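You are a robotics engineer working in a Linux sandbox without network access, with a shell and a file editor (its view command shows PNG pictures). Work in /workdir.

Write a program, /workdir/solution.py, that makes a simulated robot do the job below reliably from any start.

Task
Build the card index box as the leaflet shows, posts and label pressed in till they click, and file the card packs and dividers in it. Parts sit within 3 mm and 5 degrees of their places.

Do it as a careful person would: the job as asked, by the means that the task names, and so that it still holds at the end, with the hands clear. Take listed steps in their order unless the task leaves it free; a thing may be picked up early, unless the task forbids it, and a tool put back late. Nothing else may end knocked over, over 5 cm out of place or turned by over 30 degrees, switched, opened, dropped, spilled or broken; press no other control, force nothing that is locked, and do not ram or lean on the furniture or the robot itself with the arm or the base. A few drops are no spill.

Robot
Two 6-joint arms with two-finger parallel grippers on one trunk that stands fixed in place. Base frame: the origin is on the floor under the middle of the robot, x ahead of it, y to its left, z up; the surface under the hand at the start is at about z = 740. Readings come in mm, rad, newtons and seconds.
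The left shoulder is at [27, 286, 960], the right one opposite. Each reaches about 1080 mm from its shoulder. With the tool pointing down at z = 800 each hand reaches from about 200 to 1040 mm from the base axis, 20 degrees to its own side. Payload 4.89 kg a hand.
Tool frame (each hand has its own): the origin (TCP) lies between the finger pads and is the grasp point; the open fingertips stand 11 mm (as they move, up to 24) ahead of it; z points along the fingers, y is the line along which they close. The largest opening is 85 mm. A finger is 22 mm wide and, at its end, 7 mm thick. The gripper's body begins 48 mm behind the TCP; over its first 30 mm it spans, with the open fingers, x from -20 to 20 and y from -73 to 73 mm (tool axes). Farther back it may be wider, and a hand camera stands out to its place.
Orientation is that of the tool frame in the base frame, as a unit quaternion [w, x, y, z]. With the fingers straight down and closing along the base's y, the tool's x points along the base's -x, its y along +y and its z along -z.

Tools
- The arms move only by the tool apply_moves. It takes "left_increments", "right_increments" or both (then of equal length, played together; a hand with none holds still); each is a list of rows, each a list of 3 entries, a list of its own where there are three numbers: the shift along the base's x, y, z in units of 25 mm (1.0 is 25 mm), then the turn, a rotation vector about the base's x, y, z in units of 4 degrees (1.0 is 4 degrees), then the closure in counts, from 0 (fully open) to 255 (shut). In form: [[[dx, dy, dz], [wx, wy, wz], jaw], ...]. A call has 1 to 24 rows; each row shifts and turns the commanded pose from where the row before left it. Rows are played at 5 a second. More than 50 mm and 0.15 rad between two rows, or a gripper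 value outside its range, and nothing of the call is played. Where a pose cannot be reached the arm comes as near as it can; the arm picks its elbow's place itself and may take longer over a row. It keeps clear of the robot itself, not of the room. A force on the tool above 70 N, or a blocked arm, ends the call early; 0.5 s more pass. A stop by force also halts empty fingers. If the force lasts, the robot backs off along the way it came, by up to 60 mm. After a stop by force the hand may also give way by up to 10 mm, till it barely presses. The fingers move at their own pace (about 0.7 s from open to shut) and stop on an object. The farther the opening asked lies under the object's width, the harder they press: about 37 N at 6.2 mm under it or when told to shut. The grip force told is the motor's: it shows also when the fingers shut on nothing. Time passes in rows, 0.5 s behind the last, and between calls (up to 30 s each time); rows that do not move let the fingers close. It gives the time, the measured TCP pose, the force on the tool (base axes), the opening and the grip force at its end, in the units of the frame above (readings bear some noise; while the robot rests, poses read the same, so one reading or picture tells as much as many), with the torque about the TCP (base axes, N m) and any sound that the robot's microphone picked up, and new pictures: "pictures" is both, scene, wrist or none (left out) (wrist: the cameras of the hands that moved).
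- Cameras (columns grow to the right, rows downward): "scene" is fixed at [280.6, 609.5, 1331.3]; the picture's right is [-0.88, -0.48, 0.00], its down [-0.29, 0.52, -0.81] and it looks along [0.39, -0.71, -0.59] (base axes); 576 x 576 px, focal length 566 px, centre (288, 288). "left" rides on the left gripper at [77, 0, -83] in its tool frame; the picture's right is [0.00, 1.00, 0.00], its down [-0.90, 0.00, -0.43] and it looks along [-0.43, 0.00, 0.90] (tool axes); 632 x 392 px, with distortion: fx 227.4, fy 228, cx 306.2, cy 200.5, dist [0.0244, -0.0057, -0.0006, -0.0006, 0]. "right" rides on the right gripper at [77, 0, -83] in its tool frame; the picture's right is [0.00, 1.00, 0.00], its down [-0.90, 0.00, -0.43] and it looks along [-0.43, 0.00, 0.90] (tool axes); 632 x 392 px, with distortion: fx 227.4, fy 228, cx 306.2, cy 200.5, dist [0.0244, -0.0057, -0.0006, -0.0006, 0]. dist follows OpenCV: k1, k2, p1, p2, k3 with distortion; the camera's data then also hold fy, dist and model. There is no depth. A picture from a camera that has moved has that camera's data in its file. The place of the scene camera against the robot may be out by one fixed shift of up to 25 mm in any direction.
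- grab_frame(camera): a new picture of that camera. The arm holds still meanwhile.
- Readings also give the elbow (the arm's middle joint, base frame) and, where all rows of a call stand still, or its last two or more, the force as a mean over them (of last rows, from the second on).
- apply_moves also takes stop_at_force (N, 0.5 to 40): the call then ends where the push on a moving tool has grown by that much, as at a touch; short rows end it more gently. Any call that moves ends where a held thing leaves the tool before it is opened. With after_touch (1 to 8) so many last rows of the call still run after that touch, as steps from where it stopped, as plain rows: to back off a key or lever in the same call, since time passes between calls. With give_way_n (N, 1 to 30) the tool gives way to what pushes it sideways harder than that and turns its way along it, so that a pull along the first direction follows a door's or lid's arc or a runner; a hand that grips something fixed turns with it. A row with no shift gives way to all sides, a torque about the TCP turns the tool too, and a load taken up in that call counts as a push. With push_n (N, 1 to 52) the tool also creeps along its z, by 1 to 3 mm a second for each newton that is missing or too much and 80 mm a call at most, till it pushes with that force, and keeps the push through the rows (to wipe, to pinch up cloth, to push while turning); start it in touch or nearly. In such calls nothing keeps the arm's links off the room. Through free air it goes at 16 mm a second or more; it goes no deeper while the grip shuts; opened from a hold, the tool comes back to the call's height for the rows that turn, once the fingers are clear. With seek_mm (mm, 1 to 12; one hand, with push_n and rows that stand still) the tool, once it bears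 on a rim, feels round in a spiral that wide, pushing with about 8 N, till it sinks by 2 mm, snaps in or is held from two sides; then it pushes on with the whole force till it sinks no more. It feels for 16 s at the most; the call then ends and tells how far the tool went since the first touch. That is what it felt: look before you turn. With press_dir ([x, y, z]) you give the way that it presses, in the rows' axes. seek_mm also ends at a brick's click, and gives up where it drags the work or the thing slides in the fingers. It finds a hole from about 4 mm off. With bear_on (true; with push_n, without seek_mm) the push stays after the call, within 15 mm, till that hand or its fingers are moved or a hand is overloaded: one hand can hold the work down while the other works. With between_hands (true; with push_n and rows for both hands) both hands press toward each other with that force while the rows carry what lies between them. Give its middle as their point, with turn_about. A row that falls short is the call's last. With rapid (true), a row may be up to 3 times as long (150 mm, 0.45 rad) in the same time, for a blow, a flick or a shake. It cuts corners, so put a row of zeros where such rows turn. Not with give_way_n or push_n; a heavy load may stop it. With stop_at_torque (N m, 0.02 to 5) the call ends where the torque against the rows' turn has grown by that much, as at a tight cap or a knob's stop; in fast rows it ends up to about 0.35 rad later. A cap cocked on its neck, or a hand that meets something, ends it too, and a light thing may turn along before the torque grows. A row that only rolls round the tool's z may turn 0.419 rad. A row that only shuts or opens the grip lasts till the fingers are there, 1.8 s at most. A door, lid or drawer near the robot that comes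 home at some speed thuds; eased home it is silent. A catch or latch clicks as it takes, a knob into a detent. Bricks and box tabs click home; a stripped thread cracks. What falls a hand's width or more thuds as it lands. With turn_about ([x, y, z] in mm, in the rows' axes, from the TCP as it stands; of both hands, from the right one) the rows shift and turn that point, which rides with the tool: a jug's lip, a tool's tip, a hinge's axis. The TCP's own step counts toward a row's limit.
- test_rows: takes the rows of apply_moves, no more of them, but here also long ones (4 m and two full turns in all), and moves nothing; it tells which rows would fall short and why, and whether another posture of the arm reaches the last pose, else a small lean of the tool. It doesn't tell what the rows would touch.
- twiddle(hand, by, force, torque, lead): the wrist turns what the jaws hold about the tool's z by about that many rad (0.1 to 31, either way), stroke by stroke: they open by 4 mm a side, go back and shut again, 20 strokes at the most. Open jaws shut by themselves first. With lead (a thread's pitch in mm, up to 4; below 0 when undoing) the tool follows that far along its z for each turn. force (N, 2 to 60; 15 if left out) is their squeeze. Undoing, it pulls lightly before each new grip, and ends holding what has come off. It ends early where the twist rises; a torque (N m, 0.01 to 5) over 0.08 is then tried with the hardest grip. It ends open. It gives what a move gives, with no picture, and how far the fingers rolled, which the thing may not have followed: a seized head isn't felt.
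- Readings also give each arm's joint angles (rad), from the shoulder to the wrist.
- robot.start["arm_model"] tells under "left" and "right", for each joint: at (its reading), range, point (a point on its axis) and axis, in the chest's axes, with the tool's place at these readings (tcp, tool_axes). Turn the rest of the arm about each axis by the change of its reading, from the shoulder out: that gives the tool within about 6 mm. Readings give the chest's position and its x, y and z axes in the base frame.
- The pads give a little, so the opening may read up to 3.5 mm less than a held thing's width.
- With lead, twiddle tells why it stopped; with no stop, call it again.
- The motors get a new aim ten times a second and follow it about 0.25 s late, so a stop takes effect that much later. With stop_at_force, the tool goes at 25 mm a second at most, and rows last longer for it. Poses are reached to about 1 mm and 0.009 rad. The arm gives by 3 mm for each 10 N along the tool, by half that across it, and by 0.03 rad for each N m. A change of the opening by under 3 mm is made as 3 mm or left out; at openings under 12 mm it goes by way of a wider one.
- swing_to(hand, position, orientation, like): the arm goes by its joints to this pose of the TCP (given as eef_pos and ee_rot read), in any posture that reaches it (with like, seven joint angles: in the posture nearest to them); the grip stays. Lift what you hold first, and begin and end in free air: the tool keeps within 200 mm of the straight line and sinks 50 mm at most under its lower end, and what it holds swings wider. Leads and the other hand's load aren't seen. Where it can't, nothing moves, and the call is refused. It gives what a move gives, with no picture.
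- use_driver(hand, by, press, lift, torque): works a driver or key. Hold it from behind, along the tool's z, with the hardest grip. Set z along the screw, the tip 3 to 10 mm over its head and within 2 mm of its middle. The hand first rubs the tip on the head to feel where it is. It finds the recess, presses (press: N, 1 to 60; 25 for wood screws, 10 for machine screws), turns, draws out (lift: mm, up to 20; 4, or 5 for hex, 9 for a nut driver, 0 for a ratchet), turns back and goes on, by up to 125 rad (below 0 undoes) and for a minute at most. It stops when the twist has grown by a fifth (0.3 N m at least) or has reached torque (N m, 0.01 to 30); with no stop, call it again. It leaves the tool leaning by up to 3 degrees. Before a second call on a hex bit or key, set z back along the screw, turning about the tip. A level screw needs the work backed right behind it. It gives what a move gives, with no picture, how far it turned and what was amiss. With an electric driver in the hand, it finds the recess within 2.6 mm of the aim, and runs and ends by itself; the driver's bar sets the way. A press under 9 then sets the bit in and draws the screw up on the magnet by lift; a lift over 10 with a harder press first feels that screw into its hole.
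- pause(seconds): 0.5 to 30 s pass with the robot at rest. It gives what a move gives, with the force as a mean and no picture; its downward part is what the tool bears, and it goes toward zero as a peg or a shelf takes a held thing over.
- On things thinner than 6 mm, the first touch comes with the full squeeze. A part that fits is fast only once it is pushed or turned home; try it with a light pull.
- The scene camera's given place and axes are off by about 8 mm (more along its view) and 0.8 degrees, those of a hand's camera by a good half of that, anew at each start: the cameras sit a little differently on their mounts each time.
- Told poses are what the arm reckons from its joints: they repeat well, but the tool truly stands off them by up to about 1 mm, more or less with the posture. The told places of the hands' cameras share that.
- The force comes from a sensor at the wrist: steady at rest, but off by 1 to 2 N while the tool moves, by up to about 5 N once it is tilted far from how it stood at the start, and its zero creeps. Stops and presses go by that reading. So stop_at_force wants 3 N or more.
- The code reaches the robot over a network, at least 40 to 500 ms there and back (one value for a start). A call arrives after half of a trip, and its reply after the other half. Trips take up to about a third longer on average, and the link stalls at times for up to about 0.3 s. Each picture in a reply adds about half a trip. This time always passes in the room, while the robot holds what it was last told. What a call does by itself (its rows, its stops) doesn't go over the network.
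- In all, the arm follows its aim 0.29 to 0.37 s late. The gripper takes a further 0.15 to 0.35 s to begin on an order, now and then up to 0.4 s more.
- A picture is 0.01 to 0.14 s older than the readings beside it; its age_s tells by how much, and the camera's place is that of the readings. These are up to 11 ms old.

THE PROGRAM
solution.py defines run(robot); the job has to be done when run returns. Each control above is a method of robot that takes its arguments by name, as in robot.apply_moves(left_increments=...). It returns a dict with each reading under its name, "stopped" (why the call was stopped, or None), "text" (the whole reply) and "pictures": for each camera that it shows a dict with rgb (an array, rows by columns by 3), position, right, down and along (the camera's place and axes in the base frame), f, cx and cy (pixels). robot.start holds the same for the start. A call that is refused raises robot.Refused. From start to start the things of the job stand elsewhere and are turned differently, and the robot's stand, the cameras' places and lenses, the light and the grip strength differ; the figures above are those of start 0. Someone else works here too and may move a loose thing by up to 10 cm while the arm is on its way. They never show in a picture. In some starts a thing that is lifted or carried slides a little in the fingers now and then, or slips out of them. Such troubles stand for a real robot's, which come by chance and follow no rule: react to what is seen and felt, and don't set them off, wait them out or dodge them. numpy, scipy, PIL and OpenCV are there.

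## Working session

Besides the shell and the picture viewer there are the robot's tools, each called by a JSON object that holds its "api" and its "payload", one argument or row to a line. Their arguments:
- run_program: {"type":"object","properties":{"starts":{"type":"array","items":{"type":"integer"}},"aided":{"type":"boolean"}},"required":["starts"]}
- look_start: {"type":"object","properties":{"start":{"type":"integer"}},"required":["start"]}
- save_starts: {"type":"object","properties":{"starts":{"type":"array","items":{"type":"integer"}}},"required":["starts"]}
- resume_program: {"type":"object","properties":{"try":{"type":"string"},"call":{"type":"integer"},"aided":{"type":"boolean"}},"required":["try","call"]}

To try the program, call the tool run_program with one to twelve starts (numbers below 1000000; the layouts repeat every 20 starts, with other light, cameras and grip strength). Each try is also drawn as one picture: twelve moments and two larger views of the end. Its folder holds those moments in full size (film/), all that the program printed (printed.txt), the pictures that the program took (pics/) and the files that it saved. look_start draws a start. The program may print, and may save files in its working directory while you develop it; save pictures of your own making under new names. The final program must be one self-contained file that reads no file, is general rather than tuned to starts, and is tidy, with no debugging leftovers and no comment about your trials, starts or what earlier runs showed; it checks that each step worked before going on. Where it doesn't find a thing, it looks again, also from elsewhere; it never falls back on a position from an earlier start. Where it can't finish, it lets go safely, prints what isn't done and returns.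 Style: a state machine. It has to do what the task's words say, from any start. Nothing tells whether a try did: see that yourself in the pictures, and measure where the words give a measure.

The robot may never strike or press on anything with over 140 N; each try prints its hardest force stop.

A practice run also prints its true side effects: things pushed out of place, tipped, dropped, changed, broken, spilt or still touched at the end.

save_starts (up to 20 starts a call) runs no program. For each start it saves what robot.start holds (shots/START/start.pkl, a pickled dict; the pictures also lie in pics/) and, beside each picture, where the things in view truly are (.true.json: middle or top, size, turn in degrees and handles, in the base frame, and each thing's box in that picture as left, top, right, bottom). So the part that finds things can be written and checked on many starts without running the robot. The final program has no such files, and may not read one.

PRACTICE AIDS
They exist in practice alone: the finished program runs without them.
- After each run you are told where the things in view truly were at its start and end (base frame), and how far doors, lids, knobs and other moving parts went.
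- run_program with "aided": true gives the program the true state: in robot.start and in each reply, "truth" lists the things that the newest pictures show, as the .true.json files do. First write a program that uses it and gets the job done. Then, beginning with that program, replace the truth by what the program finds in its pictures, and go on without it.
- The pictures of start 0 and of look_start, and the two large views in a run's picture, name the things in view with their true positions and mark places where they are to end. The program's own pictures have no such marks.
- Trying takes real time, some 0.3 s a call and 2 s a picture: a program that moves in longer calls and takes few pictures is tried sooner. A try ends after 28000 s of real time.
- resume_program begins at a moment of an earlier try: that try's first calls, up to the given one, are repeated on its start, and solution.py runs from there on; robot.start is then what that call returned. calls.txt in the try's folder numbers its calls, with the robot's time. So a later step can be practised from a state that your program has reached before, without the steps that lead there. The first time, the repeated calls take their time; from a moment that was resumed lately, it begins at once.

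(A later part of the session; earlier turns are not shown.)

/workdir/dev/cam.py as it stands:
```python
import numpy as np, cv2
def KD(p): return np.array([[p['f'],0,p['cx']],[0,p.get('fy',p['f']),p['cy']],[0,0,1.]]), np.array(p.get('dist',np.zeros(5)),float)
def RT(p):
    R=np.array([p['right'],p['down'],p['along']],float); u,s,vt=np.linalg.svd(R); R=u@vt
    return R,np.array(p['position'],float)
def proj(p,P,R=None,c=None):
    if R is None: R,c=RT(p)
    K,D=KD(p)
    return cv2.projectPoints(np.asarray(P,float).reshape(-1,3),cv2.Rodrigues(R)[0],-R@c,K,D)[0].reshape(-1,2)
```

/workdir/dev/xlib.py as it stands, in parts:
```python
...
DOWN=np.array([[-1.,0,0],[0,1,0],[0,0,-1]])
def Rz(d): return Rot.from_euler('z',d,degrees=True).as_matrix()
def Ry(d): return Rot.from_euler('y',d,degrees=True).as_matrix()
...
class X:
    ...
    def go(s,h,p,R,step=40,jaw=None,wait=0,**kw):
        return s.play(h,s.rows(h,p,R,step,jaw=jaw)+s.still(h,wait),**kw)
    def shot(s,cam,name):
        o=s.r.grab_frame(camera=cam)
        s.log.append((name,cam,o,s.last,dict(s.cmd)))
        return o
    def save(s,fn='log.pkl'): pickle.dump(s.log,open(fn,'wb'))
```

View /workdir/pics/a.png

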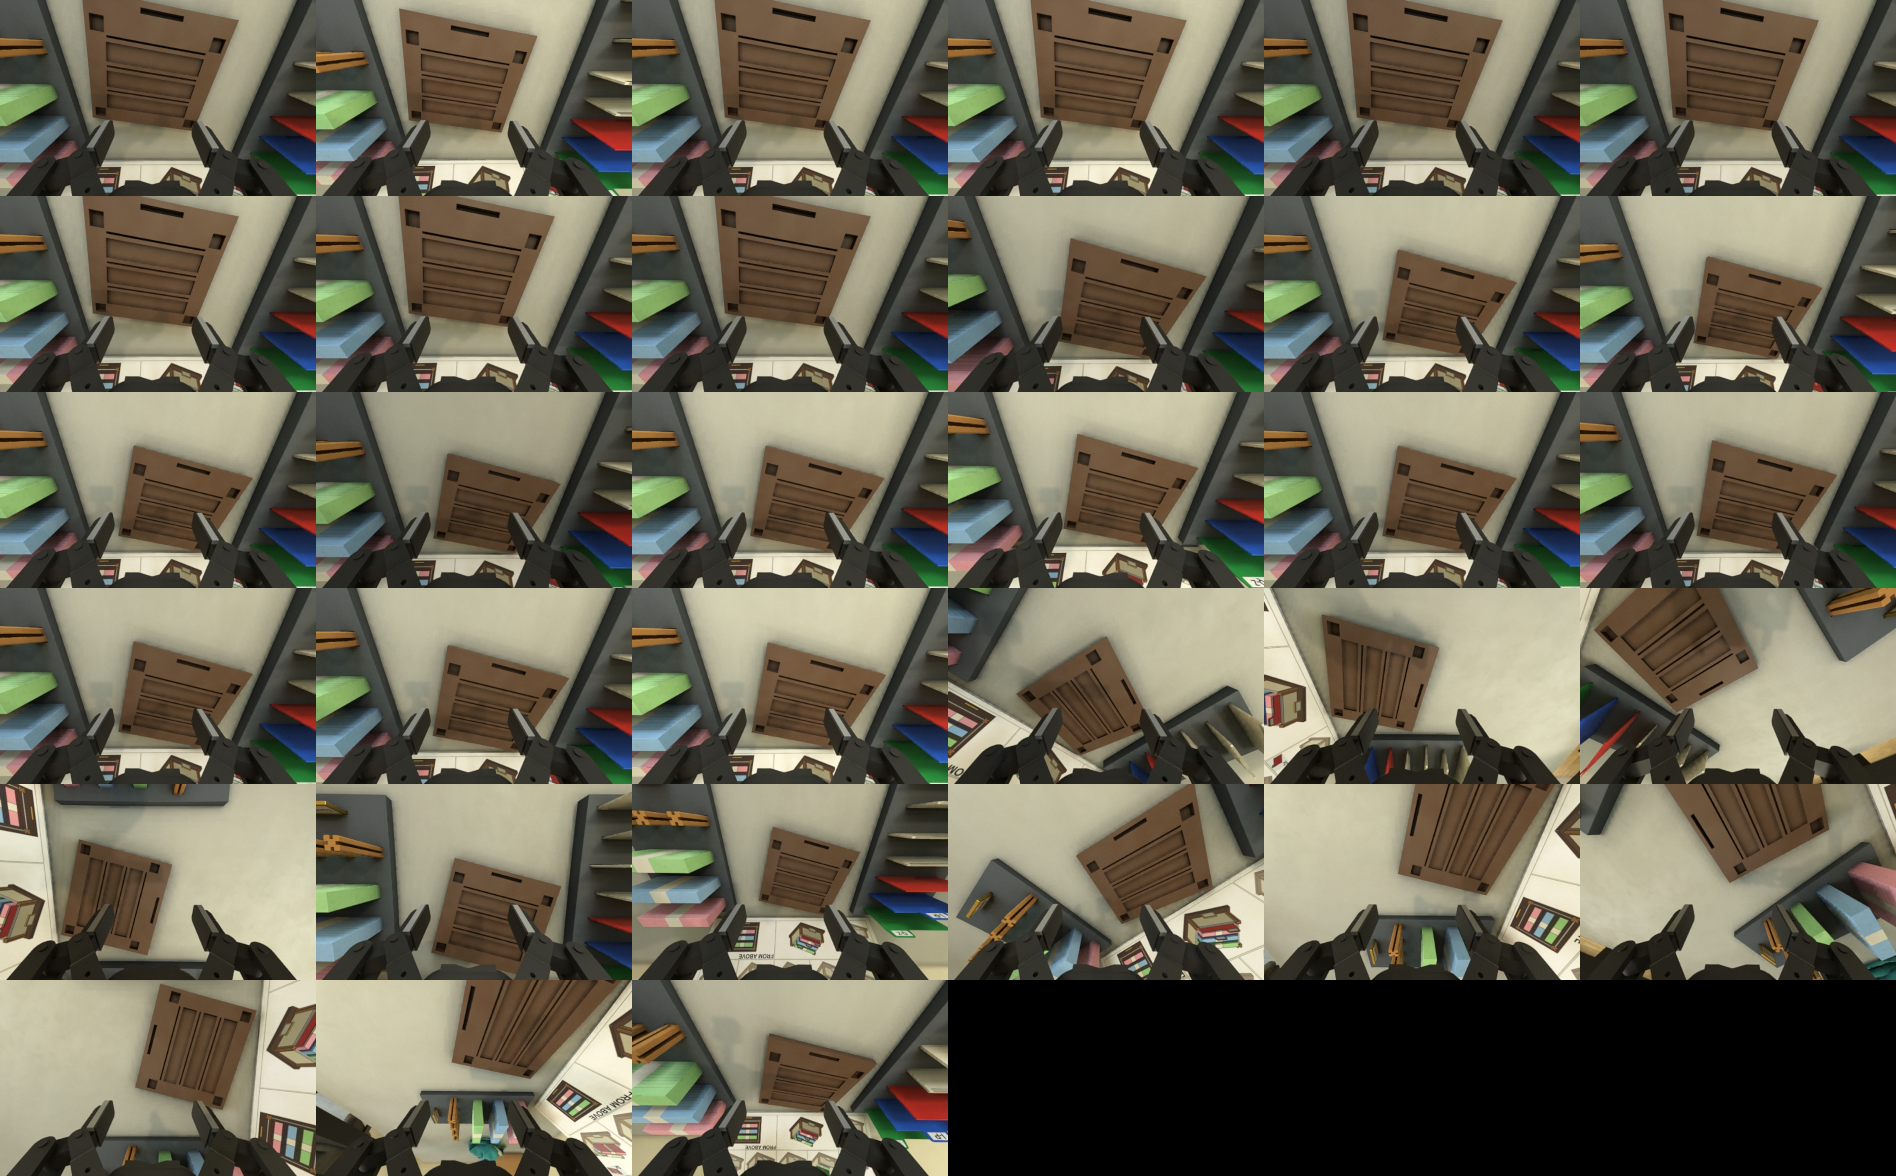

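```bash
cd /workdir; cat > dev/fit0.py <<'EOF'
import pickle,cv2,numpy as np,sys
sys.path.insert(0,'/workdir/dev')
from cam import *; from xlib import *
from scipy.ndimage import map_coordinates
from scipy.optimize import least_squares
def rect(cx,cy,w,h,z=0):
    c=[(cx-w/2,cy-h/2,z),(cx+w/2,cy-h/2,z),(cx+w/2,cy+h/2,z),(cx-w/2,cy+h/2,z)]
    return [(np.array(c[i]),np.array(c[(i+1)%4])) for i in range(4)]
def model():
    E=[(a,b,0,'out%d'%i) for i,(a,b) in enumerate(rect(0,0,178,167))]
    for sx in(-1,1):
        for sy in(-1,1): E+=[(a,b,1,f'sock{sx}{sy}_{i}') for i,(a,b) in enumerate(rect(75*sx,7.5+62*sy,16.4,16.4))]
    E+=[(a,b,1,f'lab{i}') for i,(a,b) in enumerate(rect(0,-75,50.4,5.4))]
    for k,y in enumerate((-42.8,-6.6,29.5)):
        E+=[(a,b,1,f'slit{k}_{i}') for i,(a,b) in enumerate(rect(0,y,128.4,2.4)) if i%2==0]
    for k,y in enumerate((-24.6,11.5,47.8)):
        E+=[(a,b,1,f'rec{k}_{i}') for i,(a,b) in enumerate(rect(0,y,129,24))]
    P=[];T=[];S=[];N=[]
    for a,b,s,n in E:
        L=np.linalg.norm(b-a); k=max(1,int((L-3)/2.0))
        for t in np.linspace(1.5/L,1-1.5/L,k) if k>1 else [.5]:
            P.append(a+(b-a)*t);T.append((b-a)/L);S.append(s);N.append(n)
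    return np.array(P),np.array(T),np.array(S),np.array(N)
MP,MT,MS,MN=model()
def search(p,img,R,c,P,T,S,r,mask):
    uv=proj(p,P,R,c); t=proj(p,P+0.2*T,R,c)-uv; t/=np.linalg.norm(t,axis=1)[:,None]
    inn=proj(p,P+0.2*np.cross([0,0,1],T),R,c)-uv
    n=np.c_[-t[:,1],t[:,0]]; n*=np.sign((n*inn).sum(1))[:,None]
    s=np.arange(-r-2,r+2.01,0.25)
    Q=uv[:,None,None]+n[:,None,None]*s[None,:,None,None]+t[:,None,None]*np.array([-1,0,1])[None,None,:,None]
    pr=cv2.remap(img,Q[...,0].reshape(len(P),-1).astype(np.float32),Q[...,1].reshape(len(P),-1).astype(np.float32),cv2.INTER_CUBIC).reshape(len(P),len(s),3).mean(2)
    from scipy.ndimage import gaussian_filter1d
    g=gaussian_filter1d(pr,2.0,axis=1,order=1)*4
    g=np.where(S[:,None]==1,-g,abs(g))
    pk=(g[:,1:-1]>g[:,:-2])&(g[:,1:-1]>=g[:,2:])&(abs(s[1:-1])<=r)
    sc=np.where(pk,g[:,1:-1]*np.exp(-0.5*(s[1:-1]/(r*0.7))**2),0)
    i=sc.argmax(1)+1; ar=np.arange(len(P))
    a,b,cc=g[ar,i-1],g[ar,i],g[ar,i+1]
    d=s[i]+0.25*0.5*(a-cc)/np.minimum(a-2*b+cc,-1e-6)
    ok=(sc.max(1)>1.5)&(uv[:,0]>5)&(uv[:,0]<626)&(uv[:,1]>5)&(uv[:,1]<386)
    ok&=~mask[np.clip(uv[:,1],0,391).astype(int),np.clip(uv[:,0],0,631).astype(int)]
    return uv+n*d[:,None],n,ok,b
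def pnp(p,R,c,mask,rs=(10,6,3,2,1.5,1.5)):
    img=p['rgb'].astype(np.float32).mean(2)
    for r in rs:
        sel=np.ones(len(MP),bool) if r<4 else np.array([n[:3] in('out','lab','soc') for n in MN])
        q,n,ok,b=search(p,img,R,c,MP,MT,MS,r,mask); ok&=sel
        def res(x): return ((proj(p,MP[ok],R@Rot.from_rotvec(x[:3]*.005).as_matrix(),c+x[3:])-q[ok])*n[ok]).sum(1)
        o=least_squares(res,np.zeros(6),loss='cauchy',f_scale=max(0.3,r/4))
        R=R@Rot.from_rotvec(o.x[:3]*.005).as_matrix(); c=c+o.x[3:]
    return R,c,o.fun,ok,q,n
def gmask(L):
    m=np.max([l[2]['pictures'][l[1]]['rgb'].max(2) for l in L],0)<125
    m[:230]=0
    return cv2.dilate(m.astype(np.uint8),np.ones((7,7)))>0
if __name__=='__main__':
    L=pickle.load(open('runs/004_start9/log.pkl','rb')); mask=gmask(L)
    out=[];RES={}
    for k,(nm,h,o,last,cmd) in enumerate(L):
        if k==9: continue
        b=(634,-2,-99) if k<9 else (704,39,-104)
        Rb=Rz(b[2]); tb=np.array([b[0],b[1],756])
        p=o['pictures'][h]; R,c=RT(p)
        Rl,cl,f,ok,q,n=pnp(p,R@Rb,Rb.T@(c-tb),mask)
        R2=Rl@Rb.T; c2=Rb@cl+tb
        pc,Rc=cmd[h]
        tcp=c2+R2.T@np.array([0,77*.9025-83*.4307,77*.4307+83*.9025])
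        print(k,nm,ok.sum(),round(np.median(abs(f)),3),'tcp-cmd',tcp-pc,'eef-cmd',np.array(last[h+'_eef_pos'])-pc,'cam-cmd',c-pc-Rc@[77,0,-83],'rot',Rot.from_matrix(R2.T@R).as_rotvec()*1000)
        out.append((k,Rl,cl,ok,q,n))
        for nn,ff in zip(MN[ok],f): RES.setdefault(nn,[]).append(ff)
    pickle.dump(out,open('dev/pnp.pkl','wb'))
    print({str(k):round(float(np.median(v)),2) for k,v in RES.items()})
EOF
python3 dev/fit0.py
```

```text
0 t 1220 0.124 tcp-cmd [-1.501  0.843  6.061] eef-cmd [ 0.4 -0.4  0.2] cam-cmd [ 0.9 -0.1  0.1] rot [-6.042 -8.114  5.207]
1 t 1280 0.107 tcp-cmd [-1.899  0.603  6.325] eef-cmd [ 0.004 -0.398  0.617] cam-cmd [ 0.404 -0.098  0.517] rot [-5.068 -8.23   5.248]
2 t 1219 0.122 tcp-cmd [-1.608  0.835  6.171] eef-cmd [ 0.6 -0.5  0.3] cam-cmd [0.7 0.1 0.2] rot [-5.935 -8.357  4.766]
3 t 1219 0.122 tcp-cmd [-1.608  0.867  6.208] eef-cmd [ 0.6 -0.5  0.3] cam-cmd [0.7 0.1 0.2] rot [-5.962 -8.198  4.818]
4 t 1219 0.122 tcp-cmd [-1.629  0.859  6.201] eef-cmd [ 0.6 -0.5  0.4] cam-cmd [0.7 0.1 0.2] rot [-5.926 -8.454  4.792]
5 t 1220 0.118 tcp-cmd [-1.632  0.86   6.2  ] eef-cmd [ 0.6 -0.5  0.4] cam-cmd [0.7 0.1 0.2] rot [-5.955 -8.424  4.762]
6 t 1219 0.119 tcp-cmd [-1.622  0.847  6.201] eef-cmd [ 0.6 -0.5  0.4] cam-cmd [0.7 0.1 0.2] rot [-5.843 -8.299  4.81 ]
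7 t 1219 0.122 tcp-cmd [-1.615  0.836  6.209] eef-cmd [ 0.6 -0.5  0.3] cam-cmd [0.7 0.1 0.2] rot [-5.746 -8.268  4.797]
8 t 1220 0.12 tcp-cmd [-1.621  0.835  6.204] eef-cmd [ 0.6 -0.5  0.3] cam-cmd [0.7 0.1 0.2] rot [-5.788 -8.282  4.753]
10 t 1066 0.129 tcp-cmd [-2.127  0.471  5.857] eef-cmd [ 0.2 -0.5  0.3] cam-cmd [ 0.4 -0.1  0. ] rot [-6.84  -9.959  8.59 ]
11 t 1111 0.13 tcp-cmd [-1.912  0.59   5.905] eef-cmd [ 0.33  -0.495  0.156] cam-cmd [ 0.63   0.005 -0.144] rot [-7.592 -8.898  8.209]
12 t 1059 0.123 tcp-cmd [-1.963  0.674  6.006] eef-cmd [ 0.4 -0.3  0.3] cam-cmd [0.6 0.2 0.2] rot [ -6.331 -10.044   8.687]
13 t 1107 0.126 tcp-cmd [-1.819  0.347  5.965] eef-cmd [ 0.572 -0.519  0.084] cam-cmd [ 0.772 -0.519 -0.116] rot [-7.296 -8.576  8.427]
14 t 1066 0.125 tcp-cmd [-2.045  0.835  6.171] eef-cmd [0.4 0.  0.5] cam-cmd [0.4 0.2 0.3] rot [-6.851 -9.773  8.7  ]
15 t 1172 0.112 tcp-cmd [-2.225  0.126  5.804] eef-cmd [ 0.075 -0.766  0.386] cam-cmd [ 0.175 -0.166 -0.014] rot [ -4.884 -10.387   9.149]
16 t 1065 0.126 tcp-cmd [-2.217  0.583  6.207] eef-cmd [ 0.2 -0.4  0.7] cam-cmd [ 0.3 -0.2  0.2] rot [-6.801 -9.615  8.8  ]
17 t 1130 0.129 tcp-cmd [-1.869  0.452  5.833] eef-cmd [ 0.355 -0.561  0.093] cam-cmd [ 0.555 -0.161 -0.007] rot [-5.838 -9.684  9.016]
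18 t 1075 0.129 tcp-cmd [-1.685  0.708  6.176] eef-cmd [ 0.7 -0.2  0.5] cam-cmd [ 0.9 -0.   0.3] rot [-6.929 -9.177  8.75 ]
19 t 1084 0.124 tcp-cmd [-2.005  0.513  5.892] eef-cmd [ 0.266 -0.346  0.144] cam-cmd [ 0.766 -0.246 -0.156] rot [-7.438 -9.191  8.21 ]
20 r 1055 0.123 tcp-cmd [-2.014  0.175  6.038] eef-cmd [ 0.3 -0.8  0.6] cam-cmd [ 0.3 -0.2  0.1] rot [-6.859 -9.867  8.86 ]
21 r 1200 0.102 tcp-cmd [-1.561 -1.166  5.584] eef-cmd [ 0.451 -0.749  0.   ] cam-cmd [ 0.798 -0.202  0.1  ] rot [ -0.468 -10.541   8.401]
22 r 1230 0.138 tcp-cmd [-0.622 -2.391  6.349] eef-cmd [ 0.1 -0.4  0.8] cam-cmd [-0.2 -0.2  0.2] rot [ 6.133 -4.095  8.894]
23 r 1173 0.161 tcp-cmd [ 1.632 -2.447  6.836] eef-cmd [ 0.549 -0.649  0.6  ] cam-cmd [ 0.502 -0.802  0.3  ] rot [4.028 2.838 9.144]
24 r 1106 0.105 tcp-cmd [-0.513 -0.213  6.707] eef-cmd [ 0.4 -0.5  0.7] cam-cmd [ 0.4   -0.131  0.17 ] rot [ 4.487 -3.214  9.945]
25 r 1057 0.116 tcp-cmd [ 0.27  -0.02   7.141] eef-cmd [ 0.5 -0.7  1.3] cam-cmd [ 0.469 -0.8    0.77 ] rot [-4.232 -9.182 10.33 ]
26 r 1259 0.118 tcp-cmd [-1.983  0.433  6.891] eef-cmd [ 0.1 -0.5  1.4] cam-cmd [ 0.6 -0.7  1.1] rot [ -6.205 -10.451   8.696]
27 r 1259 0.12 tcp-cmd [-0.552  2.183  6.941] eef-cmd [ 0.551 -0.151  1.3  ] cam-cmd [ 0.598 -0.298  1.2  ] rot [-12.242  -3.09    7.685]
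28 r 1037 0.126 tcp-cmd [1.641 1.259 6.921] eef-cmd [ 0.7 -0.8  1.1] cam-cmd [ 0.6 -0.5  0.8] rot [-7.818  5.764  9.007]
29 r 769 0.109 tcp-cmd [3.077 0.207 7.119] eef-cmd [ 1.149 -0.251  1.2  ] cam-cmd [0.602 0.302 1.   ] rot [1.391 9.232 9.29 ]
30 r 1273 0.102 tcp-cmd [ 1.249 -0.309  7.352] eef-cmd [ 0.4 -0.7  1.1] cam-cmd [-0.1   -0.069  0.77 ] rot [-8.895  4.033  9.993]
31 r 1003 0.113 tcp-cmd [0.839 2.996 6.233] eef-cmd [ 0.4 -0.5  1.6] cam-cmd [ 0.1   -0.344  0.941] rot [-7.004  5.075  8.241]
32 r 690 0.444 tcp-cmd [ 7.291 -3.977  4.654] eef-cmd [ 0.9 -1.   1.5] cam-cmd [ 1.144 -0.3    1.441] rot [14.422 33.197 10.418]
{'out0': 0.1, 'out1': 0.07, 'out2': 0.15, 'out3': 0.08, 'sock-1-1_0': -0.0, 'sock-1-1_1': -0.12, 'sock-1-1_2': -0.3, 'sock-1-1_3': 0.03, 'sock-11_0': -0.19, 'sock-11_1': -0.24, 'sock-11_2': 0.01, 'sock1-1_0': 0.1, 'sock1-1_1': -0.04, 'sock1-1_2': -0.25, 'sock1-1_3': 0.08, 'sock11_0': -0.28, 'sock11_1': 0.07, 'sock11_2': 0.12, 'sock11_3': -0.22, 'lab0': -0.65, 'lab1': -0.15, 'lab2': 0.26, 'lab3': 0.06, 'slit0_0': -0.29, 'slit0_2': 0.06, 'slit1_0': -0.03, 'slit1_2': -0.01, 'slit2_0': -0.0, 'slit2_2': 0.06, 'rec0_0': 0.04, 'rec0_1': 0.05, 'rec0_2': -0.03, 'rec0_3': -0.02, 'rec1_0': 0.11, 'rec1_1': 0.07, 'rec1_2': -0.07, 'rec1_3': 0.05, 'rec2_0': 0.37, 'rec2_1': 0.07, 'rec2_2': -0.27, 'rec2_3': 0.09, 'sock-11_3': 0.02}
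```

```bash
cd /workdir; cat > dev/he0.py <<'EOF'
from fit0 import *
L=pickle.load(open('runs/004_start9/log.pkl','rb'))
out=[o for o in pickle.load(open('dev/pnp.pkl','rb')) if 10<=o[0]<32 and (o[0]>=19 or o[0] in (11,15))]
M0=np.array([[0,1,0],[-.9025,0,-.4307],[-.4307,0,.9025]]); u,s,vt=np.linalg.svd(M0); M0=u@vt
m0=np.array([77,0,-82.7])
def tool(k,src):
    nm,h,o,last,cmd=L[k]; R,c=RT(o['pictures'][h]); Rt=R.T@M0
    if src=='cam': return c-Rt@m0,Rt
    if src=='eef': return np.array(last[h+'_eef_pos']),Rt
    if src=='avg': return (np.array(last[h+'_eef_pos'])+c-Rt@m0)/2,Rt
    if src=='cmd': return cmd[h]
for src in ('cam','eef','avg','cmd'):
    def res(x,full=False):
        Rb=Rot.from_rotvec([x[10],x[11],0]).as_matrix()@Rz(x[9]); tb=x[6:9]; M=Rot.from_rotvec(x[3:6]).as_matrix()@M0; m=m0+x[:3]
        r=[]
        for k,Rl,cl,*_ in out:
            t,Rt=tool(k,src)
            Rt2=(Rl@Rb.T).T@M; t2=Rb@cl+tb-Rt2@m
            r.append(np.r_[t2-t,Rot.from_matrix(Rt2@Rt.T).as_rotvec()*200])
        return np.array(r) if full else np.ravel(r)
    o=least_squares(res,[0,0,0,0,0,0,704,39,756,-104,0,0])
    r=res(o.x,True); print(src,o.x[:3],o.x[3:6]*1000,o.x[6:10],o.x[10:]*1000,'rms',r[:,:3].std(0),r[:,3:].std(0)*5)
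    if src=='avg': print(r*[1,1,1,5,5,5])
# model refinement: back-project edge points on z=0
A={}
for k,Rl,cl,ok,q,n in pickle.load(open('dev/pnp.pkl','rb')):
    if k==32 or 2<k<9: continue
    p=L[k][2]['pictures']['right']; K,D=KD(p)
    xy=cv2.undistortPoints(q[ok].reshape(-1,1,2),K,D).reshape(-1,2); d=np.c_[xy,np.ones(len(xy))]@Rl
    W=cl-d*(cl[2]/d[:,2])[:,None]
    for nm in set(MN[ok]):
        s=MN[ok]==nm; T=MT[ok][s][0]; ax=1 if abs(T[0])>.5 else 0
        A.setdefault(str(nm),[]).append(np.median(W[s,ax]))
for k in sorted(A): print(k,np.round(np.median(A[k]),2),np.round(np.std(A[k]),2),end=' | ')
EOF
python3 dev/he0.py
```

```text
cam [ 2.747  0.737 -4.63 ] [7.652 3.2   5.399] [ 704.406   39.002  755.239 -104.302] [1.332 0.689] rms [0.199 0.238 0.23 ] [1.878 1.275 0.581]
eef [ 2.644  0.816 -4.776] [7.662 3.118 5.598] [ 704.215   38.675  755.404 -104.29 ] [1.323 0.667] rms [0.157 0.222 0.219] [1.879 1.272 0.583]
avg [ 2.695  0.776 -4.703] [7.657 3.159 5.499] [ 704.311   38.838  755.321 -104.296] [1.327 0.678] rms [0.157 0.21  0.212] [1.878 1.274 0.582]
[[-0.104  0.133  0.072 -1.072 -0.542 -0.564]
 [-0.085 -0.212 -0.235  1.631 -2.033  0.387]
 [-0.284  0.096  0.053 -0.918 -0.837 -0.563]
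 [-0.077 -0.047 -0.148 -0.341 -1.514  0.089]
 [ 0.039  0.281 -0.258 -0.904 -0.766 -0.386]
 [ 0.231  0.006  0.03  -0.194  1.797  0.112]
 [ 0.26   0.193  0.566 -3.738  1.794  0.364]
 [ 0.048  0.235  0.043 -1.855  1.113 -0.393]
 [-0.018 -0.074 -0.21   0.729 -0.821  0.006]
 [-0.061 -0.09  -0.226  0.276 -2.067 -0.059]
 [-0.193  0.259 -0.153 -1.821 -0.618 -1.07 ]
 [ 0.101 -0.148  0.148  1.212  1.281  0.252]
 [ 0.139 -0.528  0.231  4.505  0.808  0.525]
 [ 0.189  0.068  0.09   0.129  1.051 -0.291]
 [-0.184 -0.172 -0.005  2.044 -0.31   1.505]]
cmd [ 2.775  0.675 -5.013] [7.577 1.817 7.24 ] [ 703.623   39.268  754.735 -104.306] [1.5   2.182] rms [0.261 0.308 0.538] [1.615 0.949 2.546]
lab0 -77.28 0.1 | lab1 25.07 0.13 | lab2 -72.13 0.09 | lab3 -25.23 0.09 | out0 -83.55 0.23 | out1 89.06 0.17 | out2 83.68 0.06 | out3 -89.08 0.03 | rec0_0 -36.66 0.05 | rec0_1 64.53 0.09 | rec0_2 -12.62 0.07 | rec0_3 -64.46 0.05 | rec1_0 -0.6 0.05 | rec1_1 64.55 0.08 | rec1_2 23.43 0.04 | rec1_3 -64.53 0.06 | rec2_0 35.43 0.07 | rec2_1 64.53 0.1 | rec2_2 59.54 0.03 | rec2_3 -64.59 0.08 | slit0_0 -43.8 0.07 | slit0_2 -41.55 0.05 | slit1_0 -7.77 0.06 | slit1_2 -5.41 0.04 | slit2_0 28.28 0.07 | slit2_2 30.81 0.09 | sock-1-1_0 -62.71 0.12 | sock-1-1_1 -66.91 0.1 | sock-1-1_2 -46.57 0.1 | sock-1-1_3 -83.23 0.06 | sock-11_0 61.48 0.15 | sock-11_1 -67.15 0.15 | sock-11_2 77.73 0.1 | sock-11_3 -83.21 0.07 | sock1-1_0 -62.78 0.09 | sock1-1_1 83.15 0.07 | sock1-1_2 -46.54 0.12 | sock1-1_3 66.71 0.06 | sock11_0 61.68 0.15 | sock11_1 83.18 0.13 | sock11_2 77.87 0.12 | sock11_3 66.94 0.14 | 
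```

```bash
cd /workdir; cat dev/xlib.py > solution.py; cat >> solution.py <<'EOF'
def run(robot):
    x=X(robot)
    x.go('left',[550,480,1050],DOWN)
    h='right'
    def cam(c,yaw,pitch,name,step=40):
        R=Rz(yaw)@Ry(25.5-pitch)@DOWN
        x.go(h,np.array(c)-R@[77,0,-83],R,wait=1,step=step); x.shot(h,name)
    cam([560,-215,1100],0,0,'rack top')
    cam([650,-215,1000],0,0,'rack top')
    cam([595,-193,945],0,0,'post top')
    cam([590,-193,925],0,0,'post top')
    cam([570,-193,915],0,15,'post top')
    cam([450,-215,900],0,50,'front')
    cam([430,-215,850],0,65,'front')
    cam([450,-215,1000],0,25,'front')
    cam([650,-350,1000],90,25,'side')
    cam([650,-400,900],90,55,'side')
    cam([650,-350,1050],90,25,'side')
    cam([450,-300,1100],0,25,'away')
    cam([480,100,1100],0,25,'over')
    cam([600,255,1050],0,0,'prack')
    cam([560,255,950],0,25,'prack')
    cam([620,255,935],0,40,'prack')
    cam([560,200,1000],0,40,'prack')
    cam([450,255,950],0,40,'prack')
    cam([420,255,860],0,65,'prack')
    cam([420,255,1000],0,35,'prack')
    cam([600,150,1000],90,25,'prack')
    cam([572,190,930],90,25,'prack')
    cam([500,0,1050],0,25,'away')
    for j in (60,120,170,200,230,255):
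        x.go(h,[400,0,900],DOWN,jaw=j,wait=4); x.shot(h,'jaw%d'%j); print(j,x.last[h+'_finger_gap'],x.last[h+'_gripper_force'])
    # side view of the right hand with the left camera
    x.go(h,[450,-60,900],Rz(-90)@DOWN,jaw=200,wait=4)
    h='left'
    cam([450,150,950],-90,80,'side of hand')
    x.go('right',[450,-60,900],Rz(0)@DOWN,jaw=200,wait=4); x.shot('left','side of hand')
    x.go('right',[450,-60,900],Rz(90)@DOWN,jaw=200,wait=4); x.shot('left','side of hand')
    x.go('right',[450,-60,900],Rz(90)@DOWN,jaw=255,wait=4); x.shot('left','side of hand')
    x.go('right',[450,-60,900],Rz(90)@DOWN,jaw=0,wait=4); x.shot('left','side of hand')
    x.save()
EOF
```

```text
(no output)
```

{"api": "run_program", "payload": {
  "starts": [9]
}}

```text
start 9: the program ran to its end; ended at 104 s after 70 calls; force stops 0; side effects: none; picture: runs/005_start9/film.png
truly, at the start (base frame, mm): index box base middle [634.0, -2.0, 748.0], turned -99.0 degrees; long box panel middle [530.0, 255.0, 775.0], turned -90.0 degrees; short box panel middle [572.0, 255.0, 775.0], turned -90.0 degrees; long box panel middle [614.0, 255.0, 775.0], turned -90.0 degrees; short box panel middle [656.0, 255.0, 775.0], turned -90.0 degrees; red divider middle [695.0, 255.0, 795.0], turned -90.0 degrees; blue divider middle [737.0, 255.0, 795.0], turned -90.0 degrees; green divider middle [779.0, 255.0, 795.0], turned -90.0 degrees; pink card pack middle [769.0, -215.0, 784.0], turned -90.0 degrees; blue card pack middle [713.0, -215.0, 784.0], turned -90.0 degrees; green card pack middle [657.0, -215.0, 784.0], turned -90.0 degrees; grooved corner post middle [595.0, -149.0, 780.0], turned -90.0 degrees; grooved corner post middle [595.0, -193.0, 780.0], turned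 -90.0 degrees; grooved corner post middle [595.0, -237.0, 780.0], turned -90.0 degrees; grooved corner post middle [595.0, -281.0, 780.0], turned -90.0 degrees; brass label holder middle [537.0, -215.0, 763.0], turned -90.0 degrees
truly, at the end (base frame, mm): index box base middle [634.0, -2.0, 748.0], turned -99.0 degrees; long box panel middle [530.0, 255.0, 775.0], turned -90.0 degrees; short box panel middle [572.0, 255.0, 775.0], turned -90.0 degrees; long box panel middle [614.0, 255.0, 775.0], turned -90.0 degrees; short box panel middle [656.0, 255.0, 775.0], turned -90.0 degrees; red divider middle [695.0, 255.0, 795.0], turned -90.0 degrees; blue divider middle [737.0, 255.0, 795.0], turned -90.0 degrees; green divider middle [779.0, 255.0, 795.0], turned -90.0 degrees; pink card pack middle [769.0, -215.0, 784.0], turned -90.0 degrees; blue card pack middle [713.0, -215.0, 784.0], turned -90.0 degrees; green card pack middle [657.0, -215.0, 784.0], turned -90.0 degrees; grooved corner post middle [595.0, -149.0, 780.0], turned -90.0 degrees; grooved corner post middle [595.0, -193.0, 780.0], turned -90.0 degrees; grooved corner post middle [595.0, -237.0, 780.0], turned -90.0 degrees; grooved corner post middle [595.0, -281.0, 780.0], turned -90.0 degrees; brass label holder middle [537.0, -215.0, 763.0], turned -90.0 degrees
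60 65.2 0.1
120 45.1 0.0
170 28.3 0.0
200 18.5 0.0
230 8.4 0.0
255 0.0 29.1
```

```bash
cd /workdir; python3 -c "
import pickle,cv2,numpy as np
L=pickle.load(open('runs/005_start9/log.pkl','rb'))
ims=[l[2]['pictures'][l[1]]['rgb'][::-1,::-1].copy() for l in L]
for k,i in enumerate(ims): cv2.putText(i,str(k),(5,380),0,1,(255,255,0),2)
def m(ids,fn):
    a=[ims[i] for i in ids]
    while len(a)%3: a.append(a[0]*0)
    cv2.imwrite(fn,np.vstack([np.hstack(a[i:i+3]) for i in range(0,len(a),3)])[:,:,::-1])
m([0,1,2,3,4,5,6,8,9,13,14,15],'pics/a.png'); m([17,18,20,21,24,26,28,29,30,31,32,33],'pics/b.png')
"
```

```text
(no output)
```

View /workdir/pics/a.png

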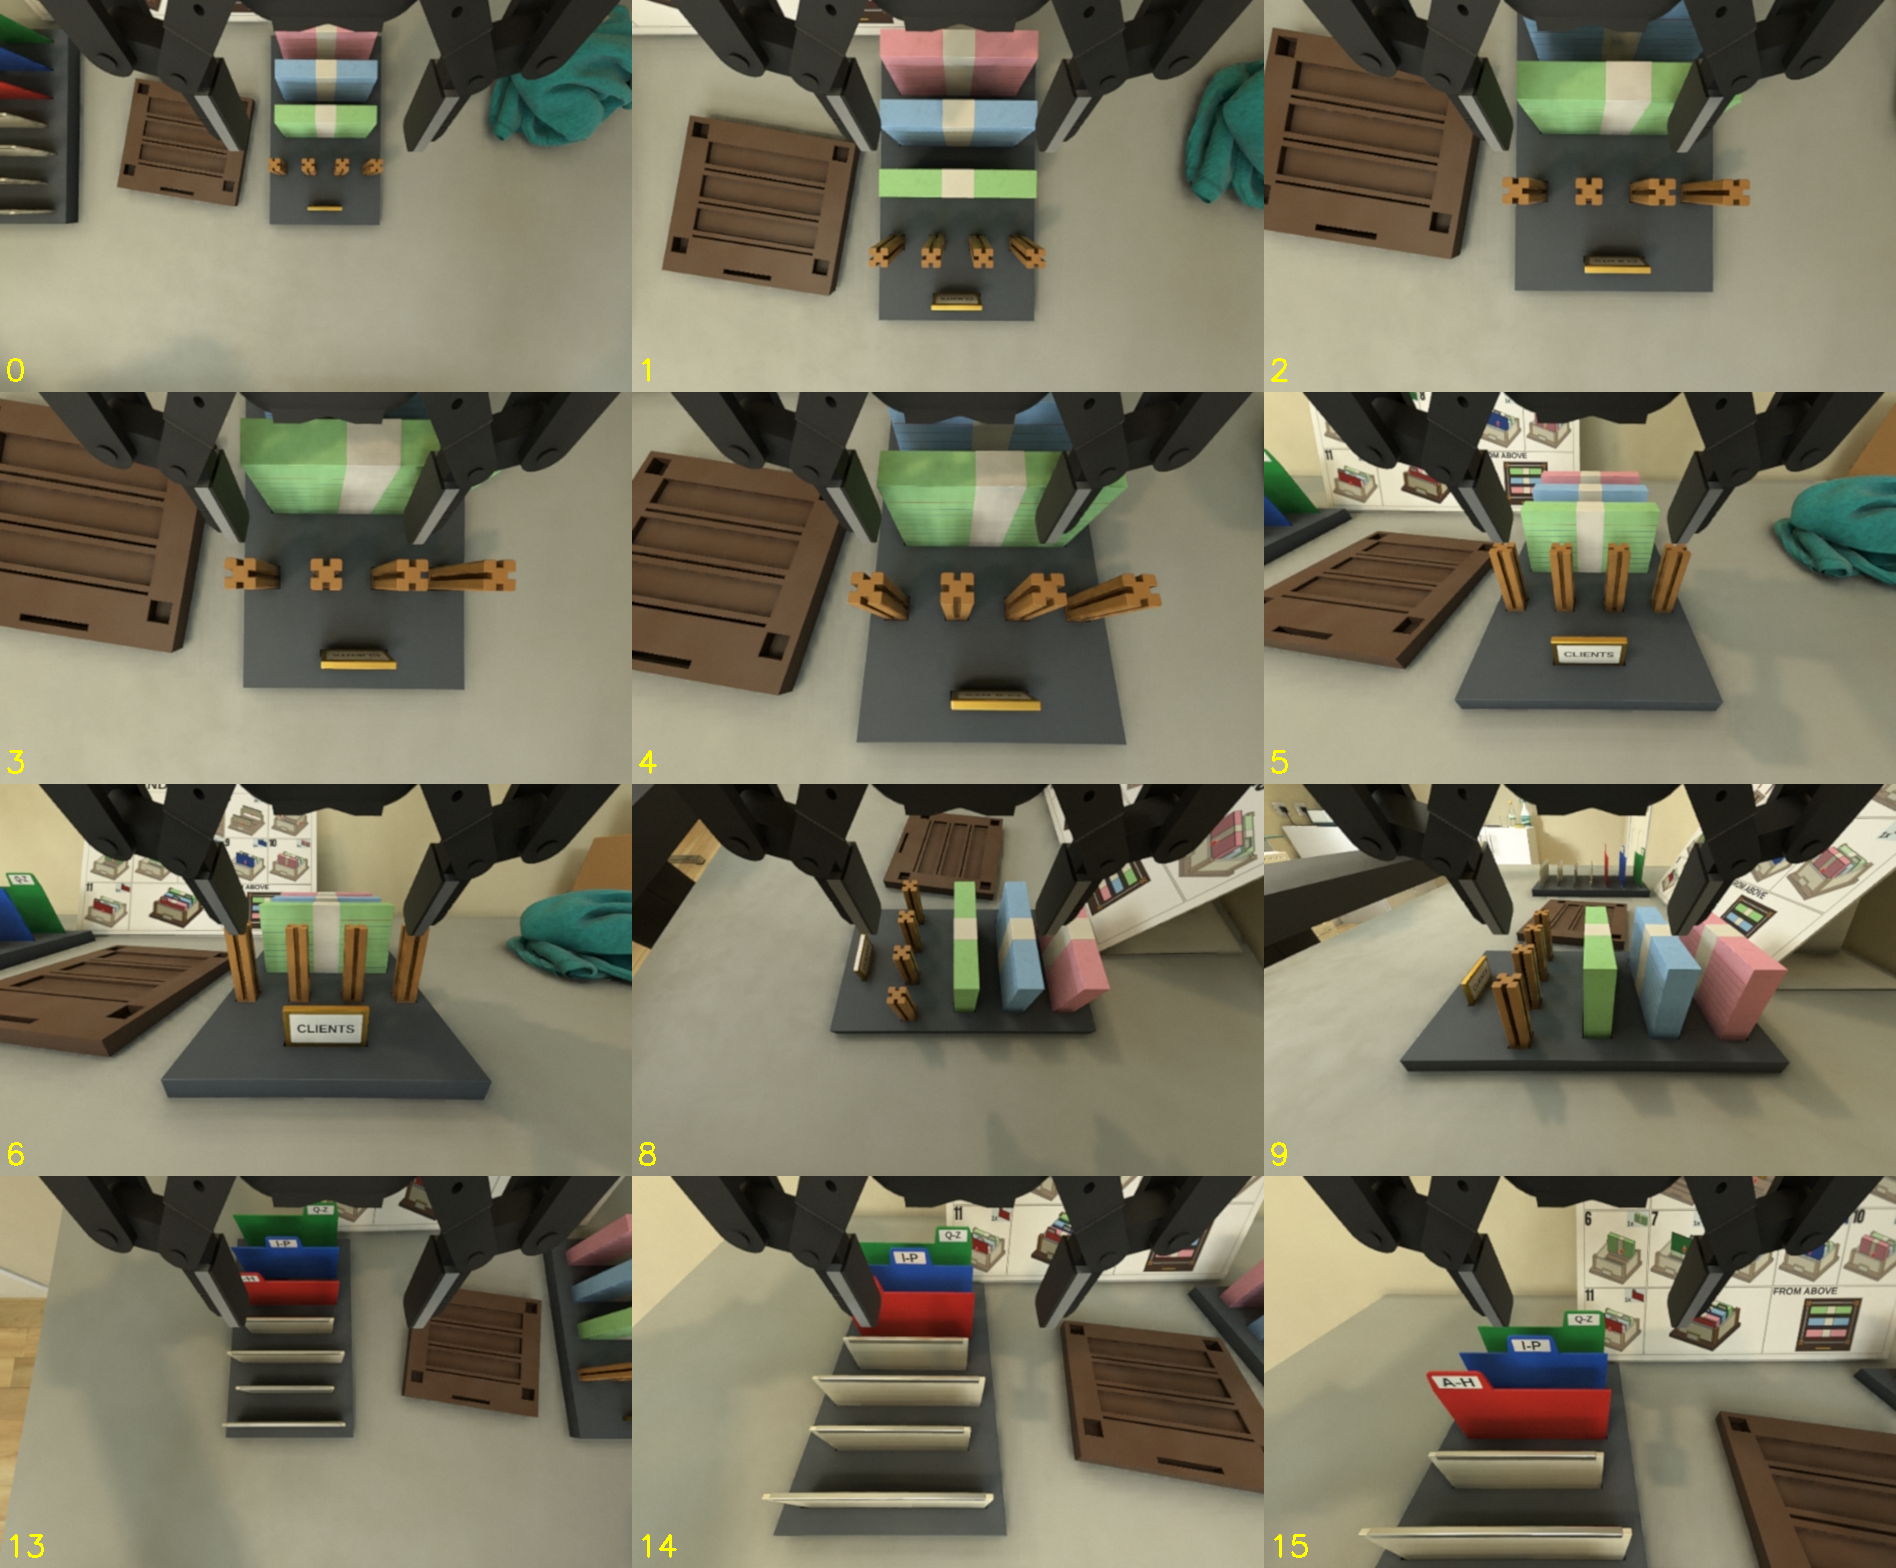

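View /workdir/pics/b.png

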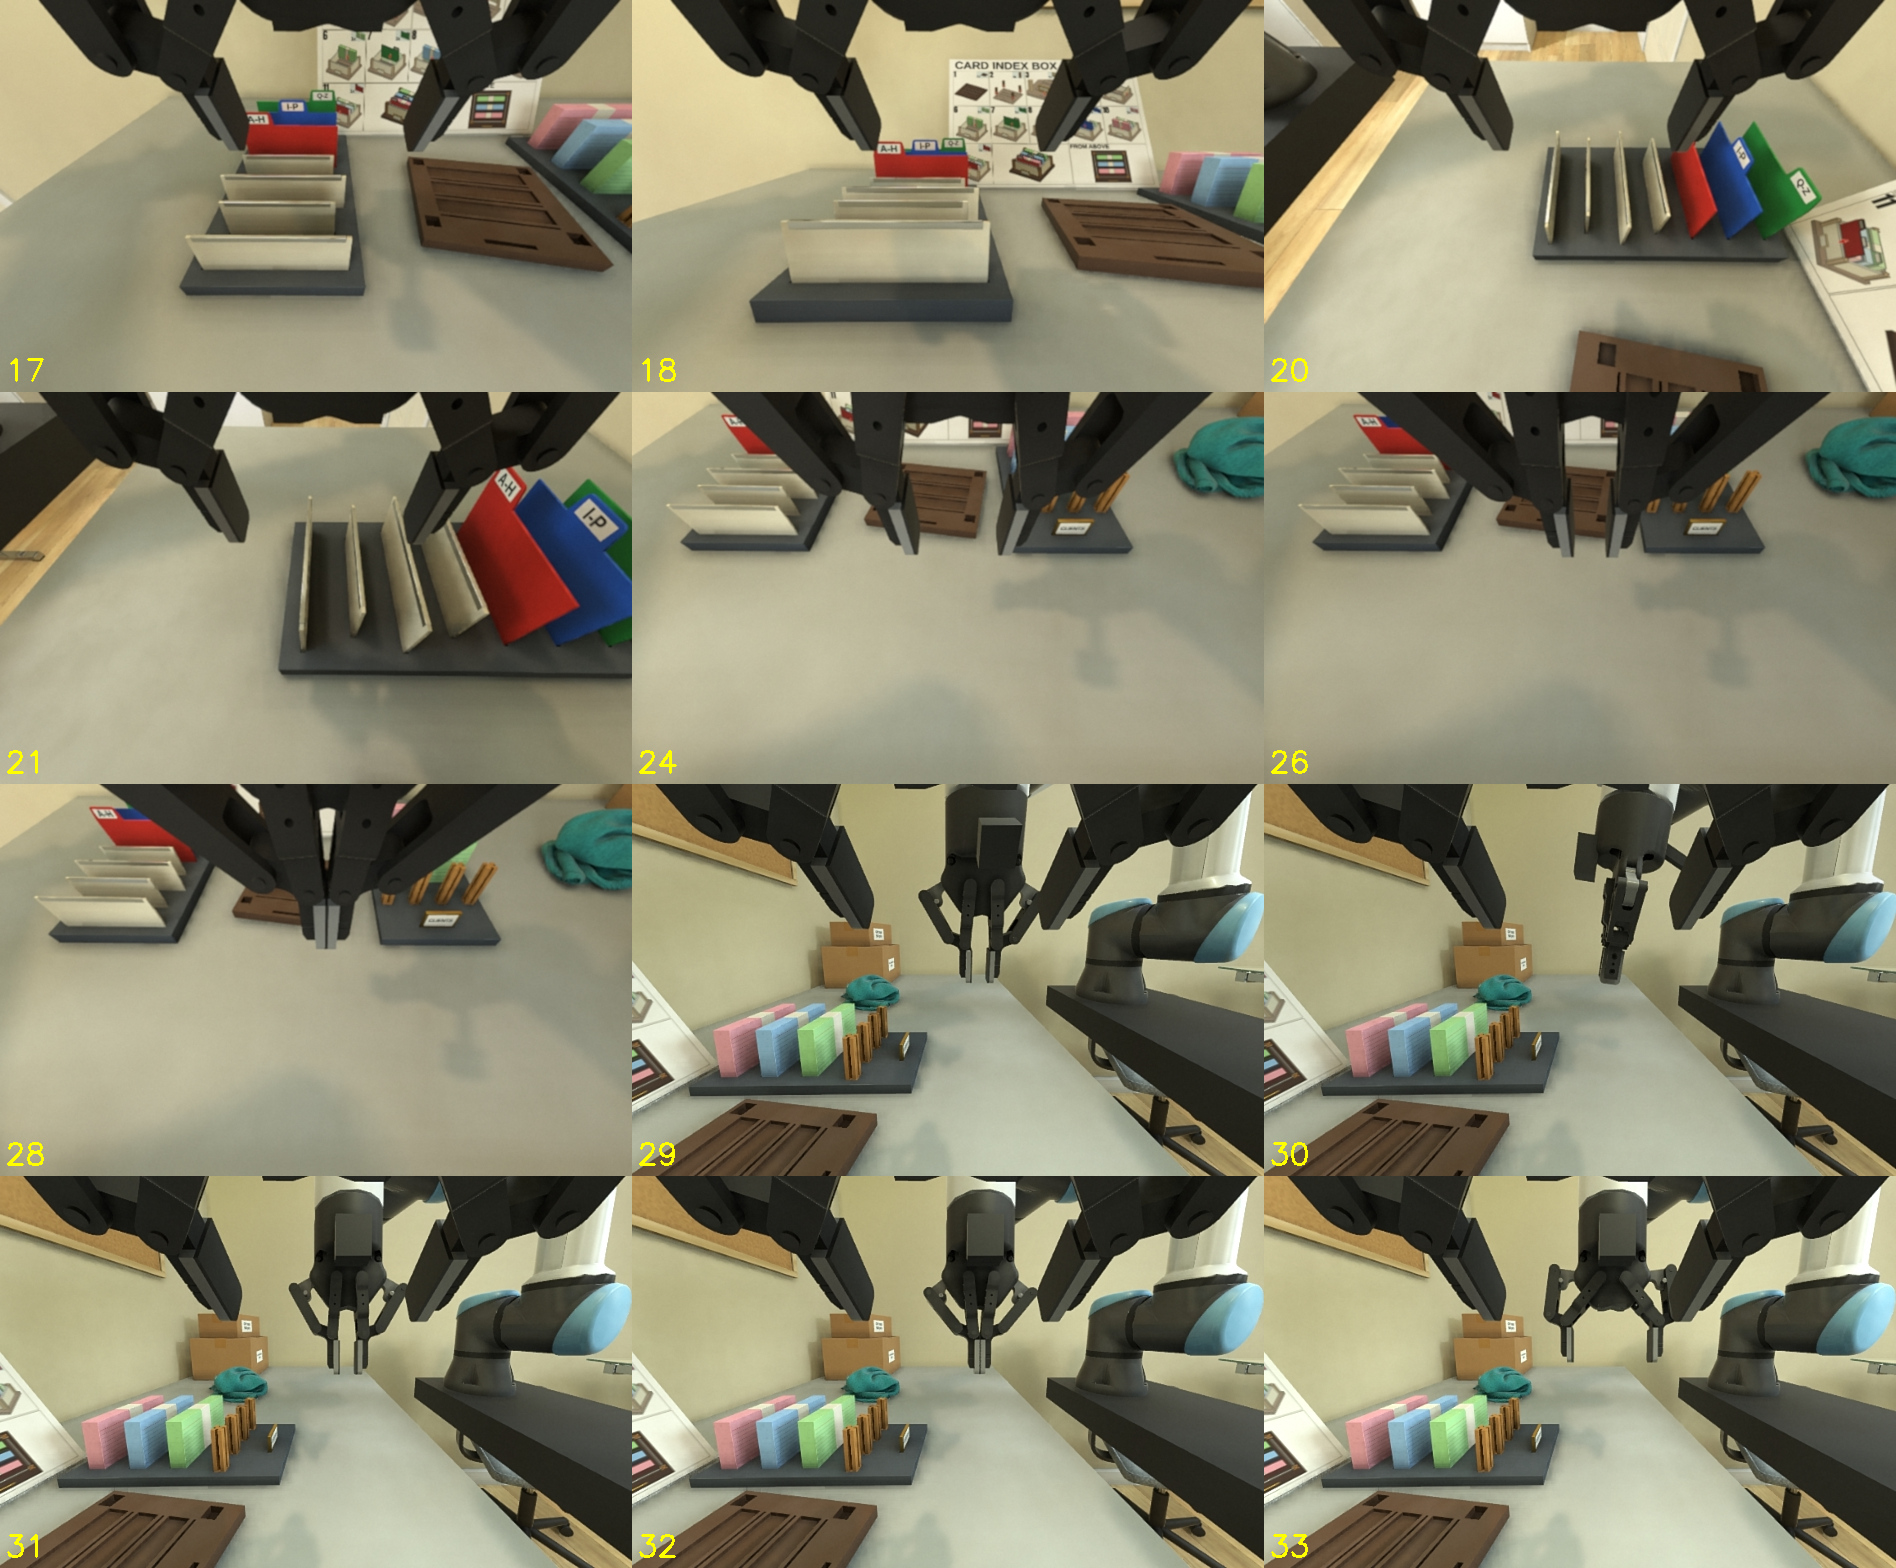

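```bash
cd /workdir; cat > dev/rect.py <<'EOF'
from fit0 import *
M0=np.array([[0,1,0],[-.9025,0,-.4307],[-.4307,0,.9025]]); u,s,vt=np.linalg.svd(M0); M0=u@vt
m0=np.array([77,0,-82.7])
M=Rot.from_rotvec(np.array([7.657,3.159,5.499])/1000).as_matrix()@M0; m=m0+[2.695,0.776,-4.703]
def true_cam(l):
    p=l[2]['pictures'][l[1]]; R,c=RT(p); Rt=R.T@M0; t=c-Rt@m0
    if l[1]=='left': return p,R,c
    return p,M@Rt.T,t+Rt@m+[0,0,0.65]
def rect_view(l,o,ex,ey,xr,yr,S,tick=10,gain=1.3,cam=None):
    p,R,c=cam or true_cam(l)
    xs=np.arange(xr[0]*S,xr[1]*S)/S; ys=np.arange(yr[1]*S,yr[0]*S,-1)/S
    X,Y=np.meshgrid(xs,ys); W=np.array(o)+X[...,None]*np.array(ex)+Y[...,None]*np.array(ey)
    mm=proj(p,W,R,c).reshape(X.shape+(2,)).astype(np.float32)
    im=np.clip(cv2.remap(p['rgb'],mm[...,0],mm[...,1],cv2.INTER_CUBIC)*gain,0,255).astype(np.uint8)
    ov=im.copy()
    for x in range(int(np.ceil(xr[0]/tick))*tick,xr[1],tick):
        cv2.line(ov,((x-xr[0])*S,0),((x-xr[0])*S,9999),(0,255,255)); cv2.putText(im,str(x),((x-xr[0])*S,12),0,0.4,(255,0,0))
    for y in range(int(np.ceil(yr[0]/tick))*tick,yr[1],tick):
        cv2.line(ov,(0,(yr[1]-y)*S),(9999,(yr[1]-y)*S),(0,255,255)); cv2.putText(im,str(y),(2,(yr[1]-y)*S),0,0.4,(255,0,0))
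    return cv2.addWeighted(im,.75,ov,.25,0)
def tile(ims,fn,n=2):
    H=max(i.shape[0] for i in ims); W=max(i.shape[1] for i in ims)
    a=[np.pad(i,((0,H-i.shape[0]),(0,W-i.shape[1]),(0,0))) for i in ims]
    while len(a)%n: a.append(a[0]*0)
    cv2.imwrite(fn,np.vstack([np.hstack(a[i:i+n]) for i in range(0,len(a),n)])[:,:,::-1])
if __name__=='__main__':
    L=pickle.load(open('runs/005_start9/log.pkl','rb'))
    r=[0,-1,0]
    tile([rect_view(L[3],[595,-193,814],r,[1,0,0],(-14,14),(-14,14),30,2),
      rect_view(L[15],[692.5,255,746],r,[-0.03,0,1],(-70,70),(0,105),6,10),
      rect_view(L[18],[528,255,746],r,[0.04,0,1],(-90,90),(-10,70),5,10),
      rect_view(L[6],[534.5,-215,746],r,[0,0,1],(-35,35),(0,40),12,5)],'pics/a.png')
    tile([rect_view(L[1],[657,-215,754],r,[1,0,0],(-100,100),(-170,170),3),
      rect_view(L[9],[657,-300,740],[1,0,0],[0,0,1],(-170,170),(-10,40),3),
      rect_view(L[13],[655,255,758],r,[1,0,0],(-100,100),(-170,170),3),
      rect_view(L[31],[450,-60,900],[-1,0,0],[0,0,1],(-80,80),(-40,130),6,gain=2.5),],'pics/b.png')
EOF
python3 dev/rect.py
```

```text
(no output)
```

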